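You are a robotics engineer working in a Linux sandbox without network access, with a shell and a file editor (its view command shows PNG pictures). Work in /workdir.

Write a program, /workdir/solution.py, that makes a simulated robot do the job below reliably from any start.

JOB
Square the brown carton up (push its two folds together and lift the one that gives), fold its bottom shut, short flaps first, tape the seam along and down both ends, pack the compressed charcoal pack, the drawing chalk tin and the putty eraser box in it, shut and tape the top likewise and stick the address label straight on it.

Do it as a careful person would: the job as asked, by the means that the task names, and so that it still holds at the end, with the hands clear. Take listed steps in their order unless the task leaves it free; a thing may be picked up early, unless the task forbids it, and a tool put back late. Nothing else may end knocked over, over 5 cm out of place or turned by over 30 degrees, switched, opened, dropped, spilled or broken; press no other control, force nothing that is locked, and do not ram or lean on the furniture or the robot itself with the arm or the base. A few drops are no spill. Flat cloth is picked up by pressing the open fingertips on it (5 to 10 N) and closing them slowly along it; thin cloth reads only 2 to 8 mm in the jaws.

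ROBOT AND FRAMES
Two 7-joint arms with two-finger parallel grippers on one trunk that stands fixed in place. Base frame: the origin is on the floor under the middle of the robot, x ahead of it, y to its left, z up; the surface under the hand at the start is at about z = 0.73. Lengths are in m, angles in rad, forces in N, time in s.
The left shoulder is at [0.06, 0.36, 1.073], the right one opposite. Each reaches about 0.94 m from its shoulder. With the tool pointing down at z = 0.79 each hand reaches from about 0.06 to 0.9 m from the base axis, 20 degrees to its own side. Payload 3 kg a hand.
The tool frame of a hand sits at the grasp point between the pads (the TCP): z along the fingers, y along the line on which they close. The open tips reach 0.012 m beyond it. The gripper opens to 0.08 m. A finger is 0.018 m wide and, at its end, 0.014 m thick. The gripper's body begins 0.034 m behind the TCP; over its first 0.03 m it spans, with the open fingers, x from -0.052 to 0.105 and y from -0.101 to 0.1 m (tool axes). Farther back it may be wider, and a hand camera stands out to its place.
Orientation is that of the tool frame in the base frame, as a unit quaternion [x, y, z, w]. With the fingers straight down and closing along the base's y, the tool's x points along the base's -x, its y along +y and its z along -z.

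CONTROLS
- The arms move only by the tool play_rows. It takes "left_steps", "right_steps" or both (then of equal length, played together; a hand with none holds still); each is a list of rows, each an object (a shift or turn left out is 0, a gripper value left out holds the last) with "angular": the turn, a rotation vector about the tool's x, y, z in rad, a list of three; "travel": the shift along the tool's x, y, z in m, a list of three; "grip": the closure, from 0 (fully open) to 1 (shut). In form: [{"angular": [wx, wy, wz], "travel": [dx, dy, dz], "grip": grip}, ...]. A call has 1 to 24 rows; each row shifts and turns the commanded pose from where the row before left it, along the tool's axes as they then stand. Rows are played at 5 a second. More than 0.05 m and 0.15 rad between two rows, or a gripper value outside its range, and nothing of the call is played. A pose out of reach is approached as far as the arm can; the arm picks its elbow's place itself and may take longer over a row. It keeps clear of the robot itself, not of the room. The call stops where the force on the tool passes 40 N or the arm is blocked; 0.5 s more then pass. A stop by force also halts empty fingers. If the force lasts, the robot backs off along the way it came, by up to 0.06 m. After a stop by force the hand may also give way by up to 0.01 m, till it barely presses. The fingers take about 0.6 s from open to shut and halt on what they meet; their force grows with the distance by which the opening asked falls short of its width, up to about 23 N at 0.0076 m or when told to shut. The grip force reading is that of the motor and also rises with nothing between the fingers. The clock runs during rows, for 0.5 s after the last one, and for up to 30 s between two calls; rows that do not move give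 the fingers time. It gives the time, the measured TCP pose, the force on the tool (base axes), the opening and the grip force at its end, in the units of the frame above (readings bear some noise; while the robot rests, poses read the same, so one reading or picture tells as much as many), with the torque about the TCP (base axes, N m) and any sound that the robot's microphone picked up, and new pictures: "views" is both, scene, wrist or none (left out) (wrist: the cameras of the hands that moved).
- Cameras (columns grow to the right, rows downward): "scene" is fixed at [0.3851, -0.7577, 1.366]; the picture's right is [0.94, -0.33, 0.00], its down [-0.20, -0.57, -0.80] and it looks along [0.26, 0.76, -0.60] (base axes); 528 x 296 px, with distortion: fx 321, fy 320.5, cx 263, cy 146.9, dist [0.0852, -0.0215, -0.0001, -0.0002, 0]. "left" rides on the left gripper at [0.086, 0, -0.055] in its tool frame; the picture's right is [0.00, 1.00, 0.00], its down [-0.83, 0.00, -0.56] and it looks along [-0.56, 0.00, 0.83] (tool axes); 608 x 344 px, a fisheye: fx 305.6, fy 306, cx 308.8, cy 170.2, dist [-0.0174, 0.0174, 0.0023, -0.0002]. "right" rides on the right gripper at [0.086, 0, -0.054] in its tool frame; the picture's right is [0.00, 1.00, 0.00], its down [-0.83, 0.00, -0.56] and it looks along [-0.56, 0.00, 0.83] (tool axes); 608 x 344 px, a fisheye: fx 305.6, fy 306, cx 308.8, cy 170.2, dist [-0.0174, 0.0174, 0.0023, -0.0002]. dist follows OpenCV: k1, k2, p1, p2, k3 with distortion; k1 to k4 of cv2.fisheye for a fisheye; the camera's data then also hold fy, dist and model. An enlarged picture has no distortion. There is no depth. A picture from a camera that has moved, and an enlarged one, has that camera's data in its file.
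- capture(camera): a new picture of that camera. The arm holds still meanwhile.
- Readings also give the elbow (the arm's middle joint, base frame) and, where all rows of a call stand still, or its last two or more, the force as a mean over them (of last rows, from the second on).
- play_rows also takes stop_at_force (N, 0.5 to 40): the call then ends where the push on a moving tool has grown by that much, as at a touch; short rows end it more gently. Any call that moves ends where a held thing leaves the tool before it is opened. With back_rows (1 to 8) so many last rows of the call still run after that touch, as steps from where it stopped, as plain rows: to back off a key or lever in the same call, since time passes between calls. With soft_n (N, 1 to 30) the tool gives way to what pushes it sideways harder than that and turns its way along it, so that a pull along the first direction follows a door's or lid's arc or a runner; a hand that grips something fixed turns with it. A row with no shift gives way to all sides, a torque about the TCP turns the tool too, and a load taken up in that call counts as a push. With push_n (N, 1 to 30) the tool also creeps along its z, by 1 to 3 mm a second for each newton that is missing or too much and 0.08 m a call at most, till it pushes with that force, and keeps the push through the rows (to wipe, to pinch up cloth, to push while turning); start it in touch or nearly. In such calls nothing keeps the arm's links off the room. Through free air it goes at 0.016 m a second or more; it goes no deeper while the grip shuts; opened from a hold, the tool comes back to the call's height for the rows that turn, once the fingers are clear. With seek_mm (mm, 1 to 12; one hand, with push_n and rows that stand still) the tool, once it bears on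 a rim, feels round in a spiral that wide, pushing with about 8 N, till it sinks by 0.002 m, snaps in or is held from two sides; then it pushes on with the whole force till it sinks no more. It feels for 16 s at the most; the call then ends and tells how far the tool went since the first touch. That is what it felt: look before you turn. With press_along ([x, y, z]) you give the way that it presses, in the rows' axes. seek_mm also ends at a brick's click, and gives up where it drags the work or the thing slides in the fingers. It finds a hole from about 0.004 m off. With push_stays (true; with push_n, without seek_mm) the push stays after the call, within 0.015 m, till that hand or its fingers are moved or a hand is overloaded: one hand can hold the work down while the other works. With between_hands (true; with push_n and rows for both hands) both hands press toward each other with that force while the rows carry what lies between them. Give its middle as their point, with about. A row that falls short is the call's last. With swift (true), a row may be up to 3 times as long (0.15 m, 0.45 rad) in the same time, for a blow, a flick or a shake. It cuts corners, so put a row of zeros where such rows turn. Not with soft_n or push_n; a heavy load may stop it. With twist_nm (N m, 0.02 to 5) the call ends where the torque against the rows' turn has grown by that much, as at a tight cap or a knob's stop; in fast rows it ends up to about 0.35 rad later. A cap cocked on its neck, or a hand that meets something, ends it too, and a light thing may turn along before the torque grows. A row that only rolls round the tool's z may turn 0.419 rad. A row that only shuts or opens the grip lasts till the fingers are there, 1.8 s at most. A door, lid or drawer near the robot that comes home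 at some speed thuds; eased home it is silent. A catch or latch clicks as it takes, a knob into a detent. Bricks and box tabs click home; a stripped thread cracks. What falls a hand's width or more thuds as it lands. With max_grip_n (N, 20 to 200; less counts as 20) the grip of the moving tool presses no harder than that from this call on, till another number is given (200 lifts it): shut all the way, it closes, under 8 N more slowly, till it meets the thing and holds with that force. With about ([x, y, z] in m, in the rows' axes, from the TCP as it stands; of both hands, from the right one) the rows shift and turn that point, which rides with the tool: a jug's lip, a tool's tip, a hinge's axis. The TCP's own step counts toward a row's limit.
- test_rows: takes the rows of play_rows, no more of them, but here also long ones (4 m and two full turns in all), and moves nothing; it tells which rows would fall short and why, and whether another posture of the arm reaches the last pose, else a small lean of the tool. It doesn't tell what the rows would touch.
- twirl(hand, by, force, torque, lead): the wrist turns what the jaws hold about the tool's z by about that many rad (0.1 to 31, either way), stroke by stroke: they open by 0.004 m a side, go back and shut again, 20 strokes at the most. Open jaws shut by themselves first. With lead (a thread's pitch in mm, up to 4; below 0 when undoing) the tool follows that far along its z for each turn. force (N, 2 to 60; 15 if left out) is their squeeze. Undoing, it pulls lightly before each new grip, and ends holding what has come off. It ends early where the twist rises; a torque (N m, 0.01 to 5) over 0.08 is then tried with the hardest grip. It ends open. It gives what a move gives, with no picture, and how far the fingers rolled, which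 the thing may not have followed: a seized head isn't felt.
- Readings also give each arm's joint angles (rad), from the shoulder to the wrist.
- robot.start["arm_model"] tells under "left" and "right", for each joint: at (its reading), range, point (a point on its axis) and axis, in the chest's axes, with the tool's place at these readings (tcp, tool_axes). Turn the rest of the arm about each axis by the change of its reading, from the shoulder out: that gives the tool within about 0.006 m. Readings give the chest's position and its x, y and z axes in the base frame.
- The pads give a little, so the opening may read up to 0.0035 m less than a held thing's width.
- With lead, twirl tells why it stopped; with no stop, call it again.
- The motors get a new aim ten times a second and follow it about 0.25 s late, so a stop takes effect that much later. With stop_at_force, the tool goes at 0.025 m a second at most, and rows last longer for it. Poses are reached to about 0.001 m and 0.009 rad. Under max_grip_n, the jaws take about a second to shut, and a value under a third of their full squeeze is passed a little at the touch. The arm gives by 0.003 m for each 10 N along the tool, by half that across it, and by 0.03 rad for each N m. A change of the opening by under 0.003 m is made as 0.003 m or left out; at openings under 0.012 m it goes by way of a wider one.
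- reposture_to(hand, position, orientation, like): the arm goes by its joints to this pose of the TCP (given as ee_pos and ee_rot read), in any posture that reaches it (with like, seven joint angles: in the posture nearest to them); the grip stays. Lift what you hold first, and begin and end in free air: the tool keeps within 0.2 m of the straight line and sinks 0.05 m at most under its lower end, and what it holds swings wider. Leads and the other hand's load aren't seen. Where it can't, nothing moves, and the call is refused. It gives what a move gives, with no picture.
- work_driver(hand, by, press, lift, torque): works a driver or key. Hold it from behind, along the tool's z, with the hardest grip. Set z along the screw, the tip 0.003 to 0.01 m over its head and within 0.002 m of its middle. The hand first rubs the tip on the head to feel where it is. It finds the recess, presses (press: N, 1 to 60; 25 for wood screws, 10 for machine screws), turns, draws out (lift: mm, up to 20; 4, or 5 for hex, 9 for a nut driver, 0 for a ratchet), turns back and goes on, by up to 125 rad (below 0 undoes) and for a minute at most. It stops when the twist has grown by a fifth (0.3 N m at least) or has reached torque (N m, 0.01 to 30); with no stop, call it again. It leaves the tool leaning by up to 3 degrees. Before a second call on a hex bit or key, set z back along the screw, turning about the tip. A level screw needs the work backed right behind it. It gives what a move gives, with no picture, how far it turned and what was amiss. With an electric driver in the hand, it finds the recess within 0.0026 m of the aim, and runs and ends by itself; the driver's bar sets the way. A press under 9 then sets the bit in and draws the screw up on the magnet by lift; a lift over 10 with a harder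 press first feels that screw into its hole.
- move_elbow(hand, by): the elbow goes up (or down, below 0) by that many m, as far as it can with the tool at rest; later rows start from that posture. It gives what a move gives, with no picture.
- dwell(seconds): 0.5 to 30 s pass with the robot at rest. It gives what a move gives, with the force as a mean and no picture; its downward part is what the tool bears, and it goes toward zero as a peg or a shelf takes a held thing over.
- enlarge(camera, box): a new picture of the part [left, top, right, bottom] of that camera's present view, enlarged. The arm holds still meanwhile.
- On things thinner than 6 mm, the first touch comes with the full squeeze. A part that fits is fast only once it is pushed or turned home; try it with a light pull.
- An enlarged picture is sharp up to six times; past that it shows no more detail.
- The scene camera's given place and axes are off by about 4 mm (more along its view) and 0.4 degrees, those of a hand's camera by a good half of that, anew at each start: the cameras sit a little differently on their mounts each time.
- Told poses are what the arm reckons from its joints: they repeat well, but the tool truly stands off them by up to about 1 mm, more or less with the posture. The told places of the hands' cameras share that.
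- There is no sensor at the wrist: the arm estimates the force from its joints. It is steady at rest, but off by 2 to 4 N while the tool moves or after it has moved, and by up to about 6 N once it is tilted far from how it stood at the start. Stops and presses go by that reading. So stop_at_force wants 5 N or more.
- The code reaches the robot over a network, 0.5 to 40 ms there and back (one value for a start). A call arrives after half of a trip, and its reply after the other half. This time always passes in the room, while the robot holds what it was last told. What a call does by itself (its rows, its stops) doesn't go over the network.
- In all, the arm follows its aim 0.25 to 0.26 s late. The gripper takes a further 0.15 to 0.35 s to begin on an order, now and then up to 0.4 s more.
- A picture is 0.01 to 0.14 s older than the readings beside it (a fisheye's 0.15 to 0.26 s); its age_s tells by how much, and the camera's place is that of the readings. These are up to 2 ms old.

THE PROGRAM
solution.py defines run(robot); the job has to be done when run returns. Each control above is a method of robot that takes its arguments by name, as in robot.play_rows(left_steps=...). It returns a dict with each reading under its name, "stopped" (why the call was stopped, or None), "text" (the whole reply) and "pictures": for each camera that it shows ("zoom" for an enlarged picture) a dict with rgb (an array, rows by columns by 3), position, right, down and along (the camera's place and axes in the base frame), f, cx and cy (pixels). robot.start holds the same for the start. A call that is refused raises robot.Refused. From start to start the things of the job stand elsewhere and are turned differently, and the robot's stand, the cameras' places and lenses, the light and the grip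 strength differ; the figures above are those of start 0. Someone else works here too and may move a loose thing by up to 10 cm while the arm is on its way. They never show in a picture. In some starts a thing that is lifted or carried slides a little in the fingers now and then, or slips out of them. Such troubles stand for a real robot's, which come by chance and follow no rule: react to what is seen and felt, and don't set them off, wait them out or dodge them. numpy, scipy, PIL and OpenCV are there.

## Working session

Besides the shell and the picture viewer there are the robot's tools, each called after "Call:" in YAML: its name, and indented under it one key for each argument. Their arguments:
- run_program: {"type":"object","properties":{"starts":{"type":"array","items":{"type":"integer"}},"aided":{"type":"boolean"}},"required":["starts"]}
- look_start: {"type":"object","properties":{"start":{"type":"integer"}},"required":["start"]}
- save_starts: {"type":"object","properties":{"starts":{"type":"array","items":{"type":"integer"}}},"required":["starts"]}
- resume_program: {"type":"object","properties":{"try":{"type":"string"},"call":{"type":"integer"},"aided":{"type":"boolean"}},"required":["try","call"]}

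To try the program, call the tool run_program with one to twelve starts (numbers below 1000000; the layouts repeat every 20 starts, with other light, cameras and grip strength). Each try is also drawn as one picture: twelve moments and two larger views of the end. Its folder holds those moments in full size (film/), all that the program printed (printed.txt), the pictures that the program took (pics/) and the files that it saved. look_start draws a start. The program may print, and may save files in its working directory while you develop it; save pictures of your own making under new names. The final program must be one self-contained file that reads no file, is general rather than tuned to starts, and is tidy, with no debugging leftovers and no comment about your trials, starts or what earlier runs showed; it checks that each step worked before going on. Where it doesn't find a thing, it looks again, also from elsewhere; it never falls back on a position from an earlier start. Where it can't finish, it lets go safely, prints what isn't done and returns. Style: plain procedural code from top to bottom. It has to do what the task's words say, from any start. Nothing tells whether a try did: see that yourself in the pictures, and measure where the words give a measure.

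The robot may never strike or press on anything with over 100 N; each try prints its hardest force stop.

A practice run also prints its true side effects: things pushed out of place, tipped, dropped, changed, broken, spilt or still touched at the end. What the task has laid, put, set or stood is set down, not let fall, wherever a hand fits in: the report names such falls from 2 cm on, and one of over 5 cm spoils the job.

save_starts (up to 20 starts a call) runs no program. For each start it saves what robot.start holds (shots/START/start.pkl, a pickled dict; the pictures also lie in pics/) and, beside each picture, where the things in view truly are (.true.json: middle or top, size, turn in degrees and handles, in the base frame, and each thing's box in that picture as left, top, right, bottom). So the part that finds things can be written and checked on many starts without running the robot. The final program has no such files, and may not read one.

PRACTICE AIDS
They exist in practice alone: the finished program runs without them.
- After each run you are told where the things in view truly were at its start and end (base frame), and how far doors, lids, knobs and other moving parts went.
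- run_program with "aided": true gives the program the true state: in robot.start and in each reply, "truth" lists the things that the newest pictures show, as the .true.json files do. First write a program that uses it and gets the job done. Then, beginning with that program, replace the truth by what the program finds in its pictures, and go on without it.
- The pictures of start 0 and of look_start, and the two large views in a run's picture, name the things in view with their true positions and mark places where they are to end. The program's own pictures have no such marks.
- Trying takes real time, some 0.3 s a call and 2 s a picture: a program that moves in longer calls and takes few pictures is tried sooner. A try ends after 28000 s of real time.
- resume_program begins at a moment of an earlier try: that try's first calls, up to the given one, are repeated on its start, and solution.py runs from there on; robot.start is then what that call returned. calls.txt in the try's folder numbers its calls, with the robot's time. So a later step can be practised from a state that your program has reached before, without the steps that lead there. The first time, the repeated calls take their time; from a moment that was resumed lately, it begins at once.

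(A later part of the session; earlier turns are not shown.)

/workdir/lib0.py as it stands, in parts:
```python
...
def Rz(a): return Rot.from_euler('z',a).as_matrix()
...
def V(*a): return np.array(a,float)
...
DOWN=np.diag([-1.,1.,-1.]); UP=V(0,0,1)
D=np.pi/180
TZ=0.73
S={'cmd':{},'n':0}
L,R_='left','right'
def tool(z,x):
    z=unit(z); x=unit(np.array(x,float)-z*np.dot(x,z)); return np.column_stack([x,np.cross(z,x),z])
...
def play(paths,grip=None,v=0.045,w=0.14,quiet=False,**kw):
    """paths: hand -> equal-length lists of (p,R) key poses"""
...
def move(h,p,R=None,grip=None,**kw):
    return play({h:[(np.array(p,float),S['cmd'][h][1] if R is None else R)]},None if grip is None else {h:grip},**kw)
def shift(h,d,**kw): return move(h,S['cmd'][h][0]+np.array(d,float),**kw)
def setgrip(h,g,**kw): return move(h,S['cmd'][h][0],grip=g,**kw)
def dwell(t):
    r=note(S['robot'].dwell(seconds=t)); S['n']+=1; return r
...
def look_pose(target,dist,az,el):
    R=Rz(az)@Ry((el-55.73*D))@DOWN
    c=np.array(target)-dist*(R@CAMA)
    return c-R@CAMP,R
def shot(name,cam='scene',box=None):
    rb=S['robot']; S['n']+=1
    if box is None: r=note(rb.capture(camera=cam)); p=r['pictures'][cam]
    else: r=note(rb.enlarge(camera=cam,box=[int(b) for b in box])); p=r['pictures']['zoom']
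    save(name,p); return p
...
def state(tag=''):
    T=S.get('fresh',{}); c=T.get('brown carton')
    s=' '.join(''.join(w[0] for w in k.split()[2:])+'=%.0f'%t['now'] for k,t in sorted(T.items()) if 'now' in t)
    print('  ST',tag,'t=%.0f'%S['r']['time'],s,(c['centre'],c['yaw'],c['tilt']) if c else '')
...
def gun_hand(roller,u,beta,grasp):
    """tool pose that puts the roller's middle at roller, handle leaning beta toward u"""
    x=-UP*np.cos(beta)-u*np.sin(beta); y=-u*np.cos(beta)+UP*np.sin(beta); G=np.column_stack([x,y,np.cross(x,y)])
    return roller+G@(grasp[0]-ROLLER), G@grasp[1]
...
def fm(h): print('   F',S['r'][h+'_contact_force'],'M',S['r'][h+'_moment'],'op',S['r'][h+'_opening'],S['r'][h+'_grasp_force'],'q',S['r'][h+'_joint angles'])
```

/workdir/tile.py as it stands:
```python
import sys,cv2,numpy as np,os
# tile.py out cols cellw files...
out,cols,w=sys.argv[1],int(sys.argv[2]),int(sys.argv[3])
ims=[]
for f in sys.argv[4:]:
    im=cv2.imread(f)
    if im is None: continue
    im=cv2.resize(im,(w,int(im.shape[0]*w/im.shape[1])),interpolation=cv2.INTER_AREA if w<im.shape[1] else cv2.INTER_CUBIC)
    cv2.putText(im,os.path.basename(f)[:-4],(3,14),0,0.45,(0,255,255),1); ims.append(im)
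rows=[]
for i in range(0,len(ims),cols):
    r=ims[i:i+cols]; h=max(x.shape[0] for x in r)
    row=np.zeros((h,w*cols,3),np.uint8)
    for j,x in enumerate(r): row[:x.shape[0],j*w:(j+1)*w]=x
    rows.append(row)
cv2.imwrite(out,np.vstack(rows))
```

Call:
resume_program:
  try: "010_start14"
  call: 18

```text
start 14: the program ran to its end; ended at 51 s after 17 calls; force stops 0; side effects: parcel left is still touched; parcel left bottom is still touched; parcel left top is still touched; parcel gun is still touched; picture: runs/012_start14/film.png
truly, at the start (base frame, m): brown carton middle [0.643, -0.105, 0.732], turned -90.0 degrees; compressed charcoal pack middle [0.626, 0.267, 0.76], turned -90.0 degrees; brown carton inside top [0.603, -0.105, 0.813], turned -90.0 degrees; drawing chalk tin middle [0.536, 0.282, 0.759], turned -90.0 degrees; putty eraser box middle [0.546, 0.167, 0.765], turned 0.0 degrees; address label middle [0.76, 0.14, 0.805], turned -90.0 degrees; order board middle [0.581, 0.237, 0.746], turned -90.0 degrees; brown carton front bottom flap middle [0.557, -0.105, 0.732], turned to 0.0 degrees (shut 90.0, open 0.0); brown carton left bottom flap middle [0.561, -0.075, 0.738], turned to 0.0 degrees (shut 90.0, open 0.0); brown carton left wall middle [0.643, -0.075, 0.738], turned to 2.0 degrees (shut 90.0, open 0.0); brown carton back bottom flap middle [0.557, -0.265, 0.741], turned to 0.0 degrees (shut 90.0, open 0.0); brown carton back wall middle [0.643, -0.265, 0.741], turned to 178.0 degrees (shut 90.0, open 0.0); brown carton right bottom flap middle [0.561, -0.295, 0.735], turned to -0.0 degrees (shut 90.0, open 0.0); brown carton right wall middle [0.643, -0.295, 0.735], turned to 2.0 degrees (shut 90.0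, open 0.0); brown carton left top flap middle [0.725, -0.075, 0.738], turned to 0.0 degrees (shut 90.0, open 0.0); brown carton front top flap middle [0.729, -0.105, 0.732], turned to 0.0 degrees (shut 90.0, open 0.0)
truly, at the end (base frame, m): brown carton middle [0.644, -0.105, 0.732], turned -90.0 degrees; brown carton inside top [0.605, -0.105, 0.813], turned -90.0 degrees; putty eraser box middle [0.546, 0.167, 0.765], turned 0.0 degrees; brown carton left wall middle [0.644, -0.075, 0.738], turned to 2.0 degrees (shut 90.0, open 0.0); red tape gun middle [0.551, -0.236, 0.936], turned 0.0 degrees; brown carton left bottom flap middle [0.562, -0.075, 0.738], turned to 0.1 degrees (shut 90.0, open 0.0); brown carton left top flap middle [0.727, -0.076, 0.738], turned to 0.1 degrees (shut 90.0, open 0.0); brown carton front bottom flap middle [0.558, -0.105, 0.732], turned to 0.1 degrees (shut 90.0, open 0.0); brown carton front top flap middle [0.731, -0.106, 0.732], turned to 0.1 degrees (shut 90.0, open 0.0); brown carton back wall middle [0.644, -0.265, 0.741], turned to 178.0 degrees (shut 90.0, open 0.0); brown carton back bottom flap middle [0.557, -0.265, 0.741], turned to 0.0 degrees (shut 90.0, open 0.0); brown carton back top flap middle [0.73, -0.266, 0.741], turned to 0.4 degrees (shut 90.0, open 0.0); order board middle [0.581, 0.237, 0.746], turned -90.0 degrees; leaflet middle [1.014, -0.16, 0.863], turned -90.0 degrees
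truly, parts that move: brown carton front bottom flap turns from 90 (shut) to 0 (open) degrees: 0 at the start, 0 to 0.1 on the way, 0.1 at the end; brown carton left bottom flap turns from 90 (shut) to 0 (open) degrees: 0 at the start, 0 to 0.1 on the way, 0.1 at the end; brown carton left wall turns from 90 (shut) to 0 (open) degrees: 2 at the start, 2 to 2 on the way, 2 at the end; brown carton back bottom flap turns from 90 (shut) to 0 (open) degrees: 0 at the start, 0 to 0 on the way, 0 at the end; brown carton back wall turns from 90 (shut) to 0 (open) degrees: 178 at the start, 178 to 178 on the way, 178 at the end; brown carton right bottom flap turns from 90 (shut) to 0 (open) degrees: -0 at the start, -0 to -0 on the way, -0 at the end; brown carton right wall turns from 90 (shut) to 0 (open) degrees: 2 at the start, 2 to 2 on the way, 2 at the end; brown carton left top flap turns from 90 (shut) to 0 (open) degrees: 0 at the start, 0 to 0.1 on the way, 0.1 at the end
#3 r [ 0.8285 -0.2963  0.8892] err [-0.6 -0.3  1.7] 0.018 F [-1.9, 1.9, 3.8] op 0.022
#6 r [ 0.7288 -0.2956  0.8885] err [-0.3  0.4  1. ] 0.019 F [-0.8, 1.4, 3.3] op 0.022
#8 r [ 0.7191 -0.2955  0.9256] err [-0.   0.5  0.1] 0.004 F [-2.7, 1.4, -3.2] op 0.022
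#11 r [ 0.6229 -0.235   0.9242] err [0.2 1.  1.7] 0.01 F [-1.6, -0.4, 4.0] op 0.022
#14 r [ 0.522  -0.2351  0.924 ] err [-0.7  0.9  1.5] 0.011 F [-1.4, -0.9, 2.2] op 0.022
#16 r [ 0.5124 -0.2346  0.9612] err [-0.3  1.4  0.7] 0.004 F [-3.6, -0.1, -2.5] op 0.022
time: 48.7
left_ee_pos: [0.6433, -0.0508, 0.7519]
left_ee_rot: [0.707, 0.707, -0.001, 0.001]
left_contact_force: [-1.1, -0.9, 8.4]
left_moment: [0.12, 0.22, 0.04]
left_opening: 0.08
left_grasp_force: 0.1
left_joint angles: [0.379, 0.988, 0.291, 1.436, -0.349, 0.766, -0.773]
left_elbow: [0.3371, 0.2238, 1.1809]
right_ee_pos: [0.522, -0.2351, 0.924]
right_ee_rot: [0.325, 0.628, 0.63, -0.322]
right_contact_force: [-1.4, -0.9, 2.2]
right_moment: [0.15, -0.21, 0.18]
right_opening: 0.022
right_grasp_force: 35.5
right_joint angles: [-0.443, 0.445, 0.26, 2.307, 1.34, 1.55, -0.206]
right_elbow: [0.2569, -0.4299, 1.324]
right joints allow a turn about the tool's z of: [2.269, -3.491]
chest position: [-0.0002, -0.0, 1.0729]
chest axes: [[1.0, 0.0, 0.0003], [0.0, 1.0, 0.0], [-0.0003, 0.0, 1.0]]
```

```bash
cd /workdir/runs/012_start14; python3 ../../tile.py ../../v/t.png 3 400 a0.png b0.png c0.png a1.png b1.png c1.png
```

```text
(no output)
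```

View /workdir/v/t.png

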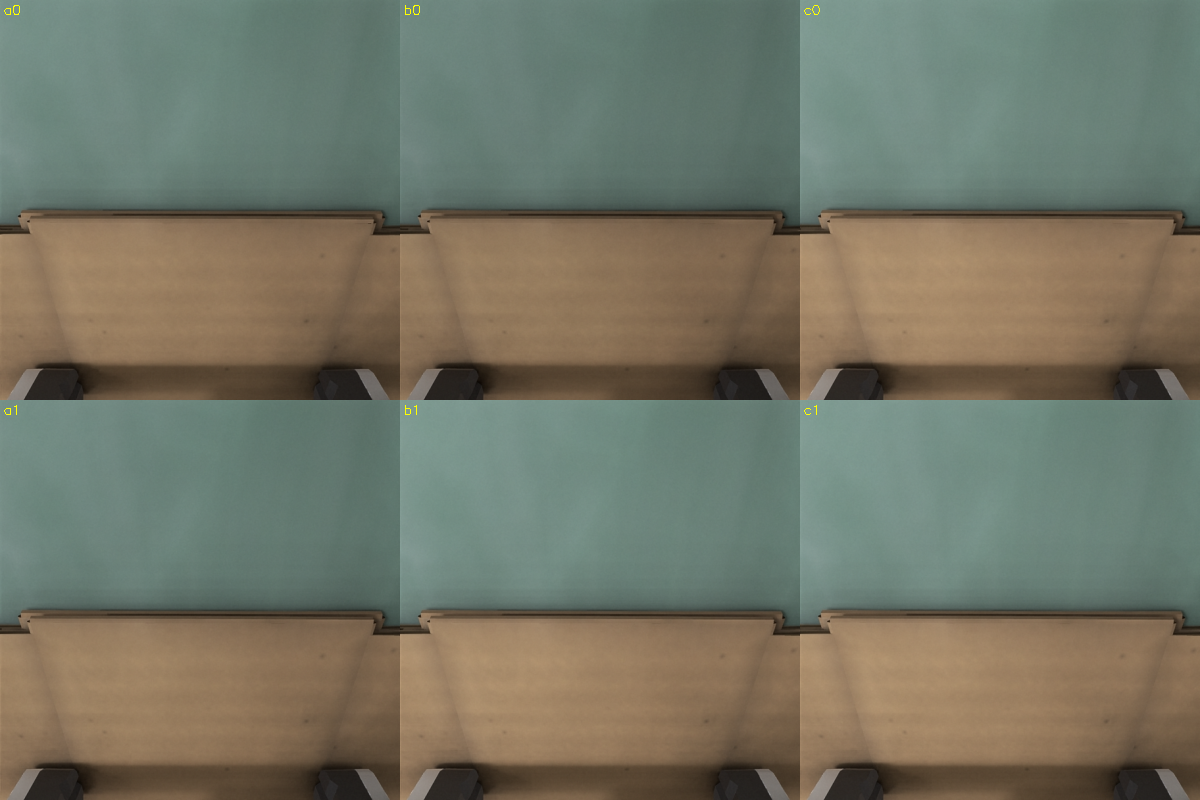

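```bash
cd /workdir/runs/012_start14; python3 -c "
import cv2
im=cv2.imread('film.png'); print(im.shape); cv2.imwrite('../../v/t.png',im[:610])"; python3 ../../tile.py ../../v/t2.png 2 640 film/10* film/11*
```

```text
(1000, 1280, 3)
```

View /workdir/v/t2.png

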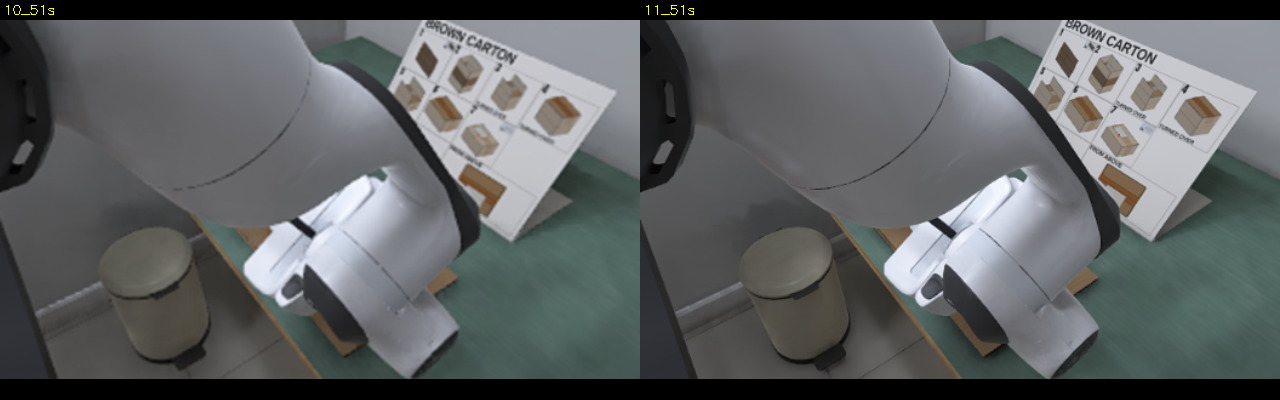

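```bash
cd /workdir; cat > e1.py <<'EOF'
def job():
    grasp=(V(-0.042,-0.0125,0.028),DOWN); u=V(-1,0,0)
    shift(L,0.05*UP,quiet=True)
    move(L,*look_pose((0.62,-0.09,0.75),0.27,-90*D,40*D),quiet=True)
    shot('a','left')
    y=-0.079
    for k,b in enumerate((0,)):
        move(R_,*gun_hand(V(0.655,y,0.79),u,b*D,grasp),quiet=True)
        move(R_,*gun_hand(V(0.655,y,0.749),u,b*D,grasp),v=0.005); dwell(2)
        shot(f'b','left')
        r=move(R_,*gun_hand(V(0.58,y,0.749),u,b*D,grasp),v=0.005); shot(f'c','left')
        move(R_,*gun_hand(V(0.57,y,0.79),u,b*D,grasp),v=0.005); shot(f'd','left')
EOF
cat lib0.py e1.py > solution.py
```

```text
(no output)
```

Call:
resume_program:
  try: "012_start14"
  call: 35

```text
start 14: the program ran to its end; ended at 66 s after 11 calls; force stops 0; side effects: parcel gun is still touched; picture: runs/013_start14/film.png
truly, at the start (base frame, m): brown carton middle [0.643, -0.105, 0.732], turned -90.0 degrees; compressed charcoal pack middle [0.626, 0.267, 0.76], turned -90.0 degrees; brown carton inside top [0.603, -0.105, 0.813], turned -90.0 degrees; drawing chalk tin middle [0.536, 0.282, 0.759], turned -90.0 degrees; putty eraser box middle [0.546, 0.167, 0.765], turned 0.0 degrees; address label middle [0.76, 0.14, 0.805], turned -90.0 degrees; order board middle [0.581, 0.237, 0.746], turned -90.0 degrees; brown carton front bottom flap middle [0.557, -0.105, 0.732], turned to 0.0 degrees (shut 90.0, open 0.0); brown carton left bottom flap middle [0.561, -0.075, 0.738], turned to 0.0 degrees (shut 90.0, open 0.0); brown carton left wall middle [0.643, -0.075, 0.738], turned to 2.0 degrees (shut 90.0, open 0.0); brown carton back bottom flap middle [0.557, -0.265, 0.741], turned to 0.0 degrees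 (shut 90.0, open 0.0); brown carton back wall middle [0.643, -0.265, 0.741], turned to 178.0 degrees (shut 90.0, open 0.0); brown carton right bottom flap middle [0.561, -0.295, 0.735], turned to -0.0 degrees (shut 90.0, open 0.0); brown carton right wall middle [0.643, -0.295, 0.735], turned to 2.0 degrees (shut 90.0, open 0.0); brown carton left top flap middle [0.725, -0.075, 0.738], turned to 0.0 degrees (shut 90.0, open 0.0); brown carton front top flap middle [0.729, -0.105, 0.732], turned to 0.0 degrees (shut 90.0, open 0.0)
truly, at the end (base frame, m): brown carton middle [0.644, -0.105, 0.732], turned -90.0 degrees; compressed charcoal pack middle [0.626, 0.267, 0.76], turned -90.0 degrees; brown carton inside top [0.605, -0.105, 0.813], turned -90.0 degrees; drawing chalk tin middle [0.536, 0.282, 0.759], turned -90.0 degrees; putty eraser box middle [0.546, 0.167, 0.765], turned 0.0 degrees; address label middle [0.76, 0.14, 0.805], turned -90.0 degrees; red tape gun middle [0.622, -0.076, 0.931], turned 146.0 degrees; brown carton left wall middle [0.644, -0.075, 0.738], turned to 2.0 degrees (shut 90.0, open 0.0); brown carton left bottom flap middle [0.562, -0.075, 0.738], turned to 0.3 degrees (shut 90.0, open 0.0); brown carton left top flap middle [0.727, -0.075, 0.738], turned to 0.1 degrees (shut 90.0, open 0.0); brown carton front bottom flap middle [0.558, -0.105, 0.732], turned to 0.0 degrees (shut 90.0, open 0.0); brown carton front top flap middle [0.731, -0.106, 0.732], turned to 0.1 degrees (shut 90.0, open 0.0); label feeder middle [0.786, 0.14, 0.767], turned -90.0 degrees; order board middle [0.581, 0.237, 0.746], turned -90.0 degrees; brown carton back wall middle [0.644, -0.265, 0.741], turned to 178.0 degrees (shut 90.0, open 0.0);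 brown carton back bottom flap middle [0.557, -0.265, 0.741], turned to 0.0 degrees (shut 90.0, open 0.0)
truly, parts that move: brown carton front bottom flap turns from 90 (shut) to 0 (open) degrees: 0 at the start, 0 to 0.1 on the way, 0 at the end; brown carton left bottom flap turns from 90 (shut) to 0 (open) degrees: 0 at the start, 0 to 0.3 on the way, 0.3 at the end; brown carton left wall turns from 90 (shut) to 0 (open) degrees: 2 at the start, 2 to 2 on the way, 2 at the end; brown carton back bottom flap turns from 90 (shut) to 0 (open) degrees: 0 at the start, 0 to 0 on the way, 0 at the end; brown carton back wall turns from 90 (shut) to 0 (open) degrees: 178 at the start, 178 to 178 on the way, 178 at the end; brown carton right bottom flap turns from 90 (shut) to 0 (open) degrees: -0 at the start, -0 to -0 on the way, -0 at the end; brown carton right wall turns from 90 (shut) to 0 (open) degrees: 2 at the start, 2 to 2 on the way, 2 at the end; brown carton left top flap turns from 90 (shut) to 0 (open) degrees: 0 at the start, 0 to 0.1 on the way, 0.1 at the end
#5 r [ 0.6896 -0.0741  0.9368] err [0.1 0.9 3.8] 0.0 F [-3.3, 0.7, 11.8] op 0.022
#8 r [ 0.615  -0.074   0.9367] err [0.5 1.  3.7] 0.003 F [-1.3, 0.8, 7.9] op 0.022
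#10 r [ 0.6048 -0.0752  0.9739] err [ 0.3 -0.2 -0.1] 0.002 F [-1.1, -0.2, -2.7] op 0.022
```

```bash
cd /workdir/runs/013_start14; python3 ../../tile.py ../../v/t.png 2 608 a.png b.png c.png d.png
```

```text
(no output)
```

View /workdir/v/t.png

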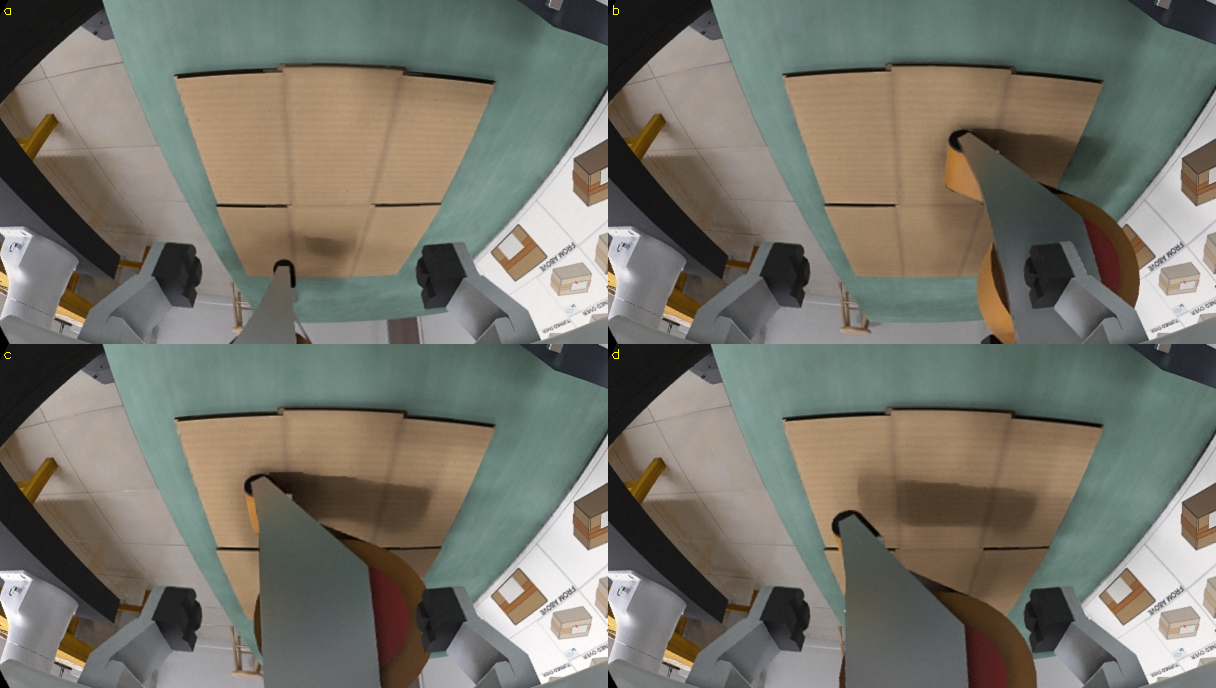

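```bash
cd /workdir
cat >> lib0.py <<'EOF'
def carton():
    c=S['T']['brown carton']; a=c['yaw']*D; ex=V(np.cos(a),np.sin(a),0)
    return V(*c['centre'][:2],TZ),ex,np.cross(UP,ex)
def theta():
    T=S['fresh']
    for k in ('left','right','back'):
        if f'brown carton {k} wall' in T:
            t=T[f'brown carton {k} wall']['now']; return (180-t if k=='back' else t)*D
def open_tube():
    O,ex,ez=carton()
    A=O-0.11*ex; B=O+0.11*ex; C=O+0.27*ex
    RL=tool(-UP,-ex); RR=tool(-UP,ex)
    pl=A-0.02*ex+0.0135*UP; pr=C+0.02*ex+0.0135*UP
    play({L:[(pl+0.15*UP,RL),(pl+0.02*UP,RL)],R_:[(pr+0.15*UP,RR),(pr+0.02*UP,RR)]},{L:0.4,R_:0.4},quiet=True)
    play({L:[(pl,RL)],R_:[(pr,RR)]},v=0.01,quiet=True)
    play({L:[(pl+0.014*ex,RL)],R_:[(pr-0.014*ex,RR)]},v=0.005,quiet=True)
    shift(R_,0.018*UP,v=0.005,quiet=True)
    play({h:[(S['cmd'][h][0]+s*0.010*ex,S['cmd'][h][1])] for h,s in ((L,1),(R_,-1))},v=0.005,quiet=True)
    def arc(t,sq): return B+0.16*(np.cos(t*D)*ex+np.sin(t*D)*UP)+(0.009-sq)*ex+0.004*UP
    play({R_:[(arc(12,0.012),RR),(arc(20,0.005),RR),(arc(30,0.0),RR)],L:[(pl+0.022*ex,RL),(pl+0.016*ex,RL),(pl+0.011*ex,RL)]},v=0.01,quiet=True)
    play({R_:[(arc(t,0.0),RR) for t in (40,50)]},v=0.02,quiet=True)
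    def lp(t): return (A+min(-0.009,0.058/np.tan(t*D)-0.057)*ex+0.0135*UP,RL)
    ts=(55,60,70,80,90)
    play({R_:[(arc(t,0.0),RR) for t in ts],L:[lp(t) for t in ts]},v=0.02); state()
    shift(L,-0.04*ex,v=0.01,quiet=True); state()
    shift(L,0.2*UP,quiet=True)
EOF
cat > e1.py <<'EOF'
def pinch_pose(O,ex,ez,th,side,s=0.11,g=15*D):
    w=np.cos(th)*ex+np.sin(th)*UP; out=(np.sin(th)*ex-np.cos(th)*UP)*side
    p=O+0.0035*UP+side*0.11*ex+s*w+0.00175*out-(0.122-0.014)*ez
    return p,tool(ez*np.cos(g)-w*np.sin(g),-w)
def job():
    open_tube()
    shot('s0'); state()
    O,ex,ez=carton(); th=theta()
    p,R=pinch_pose(O,ex,ez,th,-1)
    move(L,p-0.08*ez+0.18*UP,DOWN,grip=0.2,quiet=True)
    play({L:[(p-0.08*ez+0.05*UP,R),(p-0.05*ez,R)]}); fm(L)
    shot('l0','left'); state()
    O,ex,ez=carton(); th=theta(); p,R=pinch_pose(O,ex,ez,th,-1)
    move(L,p,R,v=0.02); setgrip(L,1); shot('s1'); state()
    shift(R_,0.03*ex+0.06*UP,v=0.02); state()
    p,R=pinch_pose(O,ex,ez,th,1)
    move(R_,p-0.08*ez+0.18*UP+0.05*ex,DOWN,grip=0.2,quiet=True)
    play({R_:[(p-0.08*ez+0.05*UP,R),(p-0.05*ez,R)]}); fm(R_)
    shot('r0','right'); state()
    move(R_,p,R,v=0.02); setgrip(R_,1); shot('s2'); state()
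EOF
cat lib0.py e1.py > solution.py
```

```text
(no output)
```

Call:
run_program:
  starts: [14]
  aided: true

```text
start 14: the program ran to its end; ended at 24 s after 16 calls; force stops 1, the hardest at 40 N; side effects: none; picture: runs/014_start14/film.png
truly, at the start (base frame, m): brown carton middle [0.643, -0.105, 0.732], turned -90.0 degrees; compressed charcoal pack middle [0.626, 0.267, 0.76], turned -90.0 degrees; brown carton inside top [0.603, -0.105, 0.813], turned -90.0 degrees; drawing chalk tin middle [0.536, 0.282, 0.759], turned -90.0 degrees; putty eraser box middle [0.546, 0.167, 0.765], turned 0.0 degrees; address label middle [0.76, 0.14, 0.805], turned -90.0 degrees; order board middle [0.581, 0.237, 0.746], turned -90.0 degrees; brown carton front bottom flap middle [0.557, -0.105, 0.732], turned to 0.0 degrees (shut 90.0, open 0.0); brown carton left bottom flap middle [0.561, -0.075, 0.738], turned to 0.0 degrees (shut 90.0, open 0.0); brown carton left wall middle [0.643, -0.075, 0.738], turned to 2.0 degrees (shut 90.0, open 0.0); brown carton back bottom flap middle [0.557, -0.265, 0.741], turned to 0.0 degrees (shut 90.0, open 0.0); brown carton back wall middle [0.643, -0.265, 0.741], turned to 178.0 degrees (shut 90.0, open 0.0); brown carton right bottom flap middle [0.561, -0.295, 0.735], turned to -0.0 degrees (shut 90.0, open 0.0); brown carton right wall middle [0.643, -0.295, 0.735], turned to 2.0 degrees (shut 90.0, open 0.0); brown carton left top flap middle [0.725, -0.075, 0.738], turned to 0.0 degrees (shut 90.0, open 0.0); brown carton front top flap middle [0.729, -0.105, 0.732], turned to 0.0 degrees (shut 90.0, open 0.0)
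truly, at the end (base frame, m): brown carton middle [0.643, -0.009, 0.732], turned -90.0 degrees; compressed charcoal pack middle [0.626, 0.267, 0.76], turned -90.0 degrees; brown carton inside top [0.603, -0.009, 0.813], turned -90.0 degrees; drawing chalk tin middle [0.536, 0.282, 0.759], turned -90.0 degrees; putty eraser box middle [0.546, 0.167, 0.765], turned 0.0 degrees; address label middle [0.765, 0.172, 0.805], turned -102.0 degrees; brown carton left bottom flap middle [0.56, 0.03, 0.77], turned to 0.0 degrees (shut 90.0, open 0.0); brown carton front bottom flap middle [0.556, -0.009, 0.732], turned to 0.0 degrees (shut 90.0, open 0.0); brown carton back wall middle [0.643, -0.153, 0.806], turned to 154.1 degrees (shut 90.0, open 0.0); brown carton right wall middle [0.643, -0.192, 0.767], turned to 25.9 degrees (shut 90.0, open 0.0); brown carton left wall middle [0.643, 0.03, 0.77], turned to 25.9 degrees (shut 90.0, open 0.0); brown carton back top flap middle [0.729, -0.153, 0.805], turned to 0.0 degrees (shut 90.0, open 0.0); brown carton back bottom flap middle [0.556, -0.153, 0.805], turned to 0.0 degrees (shut 90.0, open 0.0); brown carton right top flap middle [0.725, -0.192, 0.767], turned to -0.0 degrees (shut 90.0, open 0.0); brown carton right bottom flap middle [0.56, -0.192, 0.767], turned to -0.0 degrees (shut 90.0, open 0.0); brown carton left top flap middle [0.725, 0.03, 0.77], turned to 0.0 degrees (shut 90.0, open 0.0)
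truly, parts that move: brown carton front bottom flap turns from 90 (shut) to 0 (open) degrees: 0 at the start, 0 to 0 on the way, 0 at the end; brown carton left bottom flap turns from 90 (shut) to 0 (open) degrees: 0 at the start, 0 to 0 on the way, 0 at the end; brown carton left wall turns from 90 (shut) to 0 (open) degrees: 2 at the start, 2 to 88.1 on the way, 25.9 at the end; brown carton back bottom flap turns from 90 (shut) to 0 (open) degrees: 0 at the start, 0 to 0 on the way, 0 at the end; brown carton back wall turns from 90 (shut) to 0 (open) degrees: 178 at the start, 91.9 to 178 on the way, 154.1 at the end; brown carton right bottom flap turns from 90 (shut) to 0 (open) degrees: -0 at the start, -0 to -0 on the way, -0 at the end; brown carton right wall turns from 90 (shut) to 0 (open) degrees: 2 at the start, 2 to 88.1 on the way, 25.9 at the end; brown carton left top flap turns from 90 (shut) to 0 (open) degrees: 0 at the start, 0 to 0 on the way, 0 at the end
#8 r [ 0.6428 -0.2248  0.8945] err [-0.2 -0.8  0.5] 0.007 F [-0.6, -4.7, 2.2] op 0.048
#8 l [0.6434 0.0596 0.7452] err [ 0.4 -2.4  1.7] 0.015 F [2.5, -2.0, 3.1] op 0.048
  ST  t=14 bbf=0 btf=0 bw=92 lbf=0 ltf=0 lw=88 rbf=-0 rtf=-0 rw=88 ([0.643, -0.108, 0.739], -90.0, 4)
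  ST  t=15 bbf=0 btf=0 bw=114 lbf=0 ltf=0 lw=66 rbf=-0 rtf=-0 rw=66 ([0.642, -0.053, 0.744], -90.0, 6)
  ST  t=16 bbf=0 btf=0 bw=154 lbf=0 ltf=0 lw=26 rbf=-0 rtf=-0 rw=26 ([0.643, -0.009, 0.732], -90.0, 0)
#13 l [0.4849 0.0027 0.7829] err [-0.1 -0.1 -0.2] 0.007 F [0.9, -0.9, 1.3] op 0.064
   F [0.9, -0.9, 1.3] M [-0.09, -0.18, 0.15] op 0.064 0.0 q [0.92, 0.764, 0.112, 2.15, -1.887, 1.461, 1.768]
  ST  t=23 bbf=0 btf=0 bw=154 fbf=0 lbf=0 ltf=0 lw=26 rbf=-0 rtf=-0 rw=26 ([0.643, -0.009, 0.732], -90.0, 0)
STOPPED stopped in row 3 (left hand): the force on the tool passed its limit at 40 N (the readings are from after the stop); the commanded pose is now the measured one
  ST halt t=24 bbf=0 btf=0 bw=154 fbf=0 lbf=0 ltf=0 lw=26 rbf=-0 rtf=-0 rw=26 ([0.643, -0.009, 0.732], -90.0, 0)
```

```bash
cd /workdir; python3 - <<'EOF'
s=open('lib0.py').read()
s=s[:s.index('def open_tube')]
s+='''
GRASP=(V(-0.042,-0.0125,0.028),DOWN)
def gun_frame():
    g=S['T']['red tape gun']; GR=Rz(g['yaw']*D)
    return V(*g['centre'][:2],TZ)+GR@V(0,-0.0047,0),GR
def take_gun(G0,GR):
    p=G0+GR@GRASP[0]; R=GR@GRASP[1]
    play({R_:[(p+0.15*UP,R),(p+0.03*UP,R),(p+0.01*UP,R),(p,R)]},{R_:0.3},quiet=True); setgrip(R_,1,quiet=True); shift(R_,0.1*UP,v=0.025,quiet=True)
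def lay_gun(G0,GR):
    p=G0+GR@GRASP[0]; R=GR@GRASP[1]
    play({R_:[(p+0.1*UP,R),(p+0.02*UP,R),(p+0.008*UP,R),(p+0.003*UP,R),(p,R)]},quiet=True); setgrip(R_,0.3,quiet=True); shift(R_,0.15*UP,quiet=True)
def corner_hand(O,ex,th,down=0.0,push=0.0,gap=0.04,lean=25*D):
    """right hand pose with the rising fold between its two pads"""
    w=np.cos(th)*ex+np.sin(th)*UP; out=np.sin(th)*ex-np.cos(th)*UP
    C=O+0.11*ex+0.0035*UP+0.16*w
    z=-UP*np.cos(lean)-ex*np.sin(lean); y=ex*np.cos(lean)-UP*np.sin(lean)
    R=np.column_stack([np.cross(y,z),y,z])
    low=gap*np.sin(lean)-0.0035
    if th<lean+40*D:
        edge=C+0.003*ex-0.006*UP-0.006*np.tan(lean)*ex
        f=min(1,max(0,(th-20*D)/(45*D)))
        edge=edge-f*(low-0.006)*(UP+np.tan(lean)*ex)
    else:
        edge=C+0.0035*out; edge=edge-w*((edge[2]-(C[2]-low))/np.sin(th))
    return edge-y*gap/2-0.012*z-down*UP-push*ex,R
def open_tube(top=125):
    O,ex,ez=carton()
    A=O-0.11*ex
    RL=tool(-UP,-ex); pl=A-0.022*ex+0.0135*UP
    pr,RR=corner_hand(O,ex,2*D); pr=pr+0.012*ex; pr[2]=TZ+0.0015+0.012*np.cos(25*D)+0.034*np.sin(25*D)
    play({L:[(pl+0.15*UP,RL),(pl+0.02*UP,RL)],R_:[(pr+0.15*UP,RR),(pr+0.02*UP,RR)]},{L:0.4,R_:0.5},quiet=True)
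    play({L:[(pl,RL)],R_:[(pr,RR)]},v=0.01)
    play({L:[(pl+0.015*ex,RL)],R_:[(pr-0.016*ex,RR)]},v=0.005)
    shift(R_,0.018*UP,v=0.005); state()
    play({h:[(S['cmd'][h][0]+s*0.010*ex,S['cmd'][h][1])] for h,s in ((L,1),(R_,-1))},v=0.005); state()
    play({R_:[corner_hand(O,ex,t*D,push=q) for t,q in ((14,0.010),(20,0.004),(30,0.001))],L:[(pl+0.022*ex,RL),(pl+0.016*ex,RL),(pl+0.012*ex,RL)]},v=0.01); state()
    play({R_:[corner_hand(O,ex,t*D) for t in (40,50)]},v=0.02); state()
    def lp(t): return (A+min(-0.010,0.058/np.tan(t*D)-0.0035/np.sin(t*D)-0.053)*ex+0.0135*UP,RL)
    ts=(55,60,70,80,90)
    play({R_:[corner_hand(O,ex,t*D) for t in ts],L:[lp(t) for t in ts]},v=0.02); state()
    move(R_,*corner_hand(O,ex,90*D,0.005)); state()
    play({L:[(S['cmd'][L][0]+d,RL) for d in (-0.02*ex,-0.02*ex+0.1*UP,-0.06*ex+0.28*UP)]},quiet=True); state()
    def pen(t): return np.interp(t,(90,100,115),(0.005,0.004,0.0))
    for t in range(100,top+1,10): move(R_,*corner_hand(O,ex,t*D,pen(t)),v=0.01); state()
    for t in range(top-10,79,-10): move(R_,*corner_hand(O,ex,t*D,-0.002),v=0.01,quiet=True); state()
    shift(R_,0.03*UP+0.02*ex,v=0.01); state()
'''
open('lib0.py','w').write(s)
EOF
cat > e1.py <<'EOF'
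def job():
    G0,GR=V(0.674,-0.496,TZ)+Rz(10*D)@V(0,-0.0047,0),Rz(10*D)
    take_gun(G0,GR); lay_gun(G0+V(-0.02,-0.17,0),GR)
    open_tube(130); shot('s'); state()
EOF
cat lib0.py e1.py > solution.py
```

```text
(no output)
```

Call:
run_program:
  starts: [14]
  aided: true

```text
start 14: the program ran to its end; ended at 19 s after 10 calls; force stops 1, the hardest at 40 N; side effects: none; picture: runs/015_start14/film.png
truly, at the start (base frame, m): brown carton middle [0.643, -0.105, 0.732], turned -90.0 degrees; compressed charcoal pack middle [0.626, 0.267, 0.76], turned -90.0 degrees; brown carton inside top [0.603, -0.105, 0.813], turned -90.0 degrees; drawing chalk tin middle [0.536, 0.282, 0.759], turned -90.0 degrees; putty eraser box middle [0.546, 0.167, 0.765], turned 0.0 degrees; address label middle [0.76, 0.14, 0.805], turned -90.0 degrees; order board middle [0.581, 0.237, 0.746], turned -90.0 degrees; brown carton front bottom flap middle [0.557, -0.105, 0.732], turned to 0.0 degrees (shut 90.0, open 0.0); brown carton left bottom flap middle [0.561, -0.075, 0.738], turned to 0.0 degrees (shut 90.0, open 0.0); brown carton left wall middle [0.643, -0.075, 0.738], turned to 2.0 degrees (shut 90.0, open 0.0); brown carton back bottom flap middle [0.557, -0.265, 0.741], turned to 0.0 degrees (shut 90.0, open 0.0); brown carton back wall middle [0.643, -0.265, 0.741], turned to 178.0 degrees (shut 90.0, open 0.0); brown carton right bottom flap middle [0.561, -0.295, 0.735], turned to -0.0 degrees (shut 90.0, open 0.0); brown carton right wall middle [0.643, -0.295, 0.735], turned to 2.0 degrees (shut 90.0, open 0.0); brown carton left top flap middle [0.725, -0.075, 0.738], turned to 0.0 degrees (shut 90.0, open 0.0); brown carton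 front top flap middle [0.729, -0.105, 0.732], turned to 0.0 degrees (shut 90.0, open 0.0)
truly, at the end (base frame, m): brown carton middle [0.643, -0.105, 0.732], turned -90.0 degrees; compressed charcoal pack middle [0.626, 0.267, 0.76], turned -90.0 degrees; brown carton inside top [0.603, -0.105, 0.813], turned -90.0 degrees; drawing chalk tin middle [0.536, 0.282, 0.759], turned -90.0 degrees; putty eraser box middle [0.546, 0.167, 0.765], turned 0.0 degrees; address label middle [0.76, 0.14, 0.805], turned -90.0 degrees; brown carton right wall middle [0.643, -0.295, 0.735], turned to 2.0 degrees (shut 90.0, open 0.0); brown carton left wall middle [0.643, -0.075, 0.738], turned to 2.0 degrees (shut 90.0, open 0.0); brown carton back wall middle [0.643, -0.265, 0.741], turned to 178.0 degrees (shut 90.0, open 0.0); brown carton right top flap middle [0.725, -0.295, 0.735], turned to -0.0 degrees (shut 90.0, open 0.0); brown carton right bottom flap middle [0.561, -0.295, 0.735], turned to -0.0 degrees (shut 90.0, open 0.0); brown carton left bottom flap middle [0.561, -0.075, 0.738], turned to 0.0 degrees (shut 90.0, open 0.0); brown carton left top flap middle [0.725, -0.075, 0.738], turned to 0.0 degrees (shut 90.0, open 0.0); brown carton back top flap middle [0.729, -0.265, 0.741], turned to 0.0 degrees (shut 90.0, open 0.0); brown carton back bottom flap middle [0.557, -0.265, 0.741], turned to 0.0 degrees (shut 90.0, open 0.0); brown carton front bottom flap middle [0.557, -0.105, 0.732], turned to 0.0 degrees (shut 90.0, open 0.0)
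truly, parts that move: brown carton front bottom flap turns from 90 (shut) to 0 (open) degrees: 0 at the start, 0 to 0 on the way, 0 at the end; brown carton left bottom flap turns from 90 (shut) to 0 (open) degrees: 0 at the start, 0 to 0 on the way, 0 at the end; brown carton left wall turns from 90 (shut) to 0 (open) degrees: 2 at the start, 2 to 2 on the way, 2 at the end; brown carton back bottom flap turns from 90 (shut) to 0 (open) degrees: 0 at the start, 0 to 0 on the way, 0 at the end; brown carton back wall turns from 90 (shut) to 0 (open) degrees: 178 at the start, 178 to 178 on the way, 178 at the end; brown carton right bottom flap turns from 90 (shut) to 0 (open) degrees: -0 at the start, -0 to -0 on the way, -0 at the end; brown carton right wall turns from 90 (shut) to 0 (open) degrees: 2 at the start, 2 to 2 on the way, 2 at the end; brown carton left top flap turns from 90 (shut) to 0 (open) degrees: 0 at the start, 0 to 0 on the way, 0 at the end
STOPPED stopped in row 2 (left hand): the force on the tool passed its limit at 40 N (the readings are from after the stop); the commanded pose is now the measured one
  ST halt t=19 bbf=0 btf=0 bw=178 fbf=0 ftf=0 lbf=0 ltf=0 lw=2 ([0.643, -0.105, 0.732], -90.0, 0)
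```

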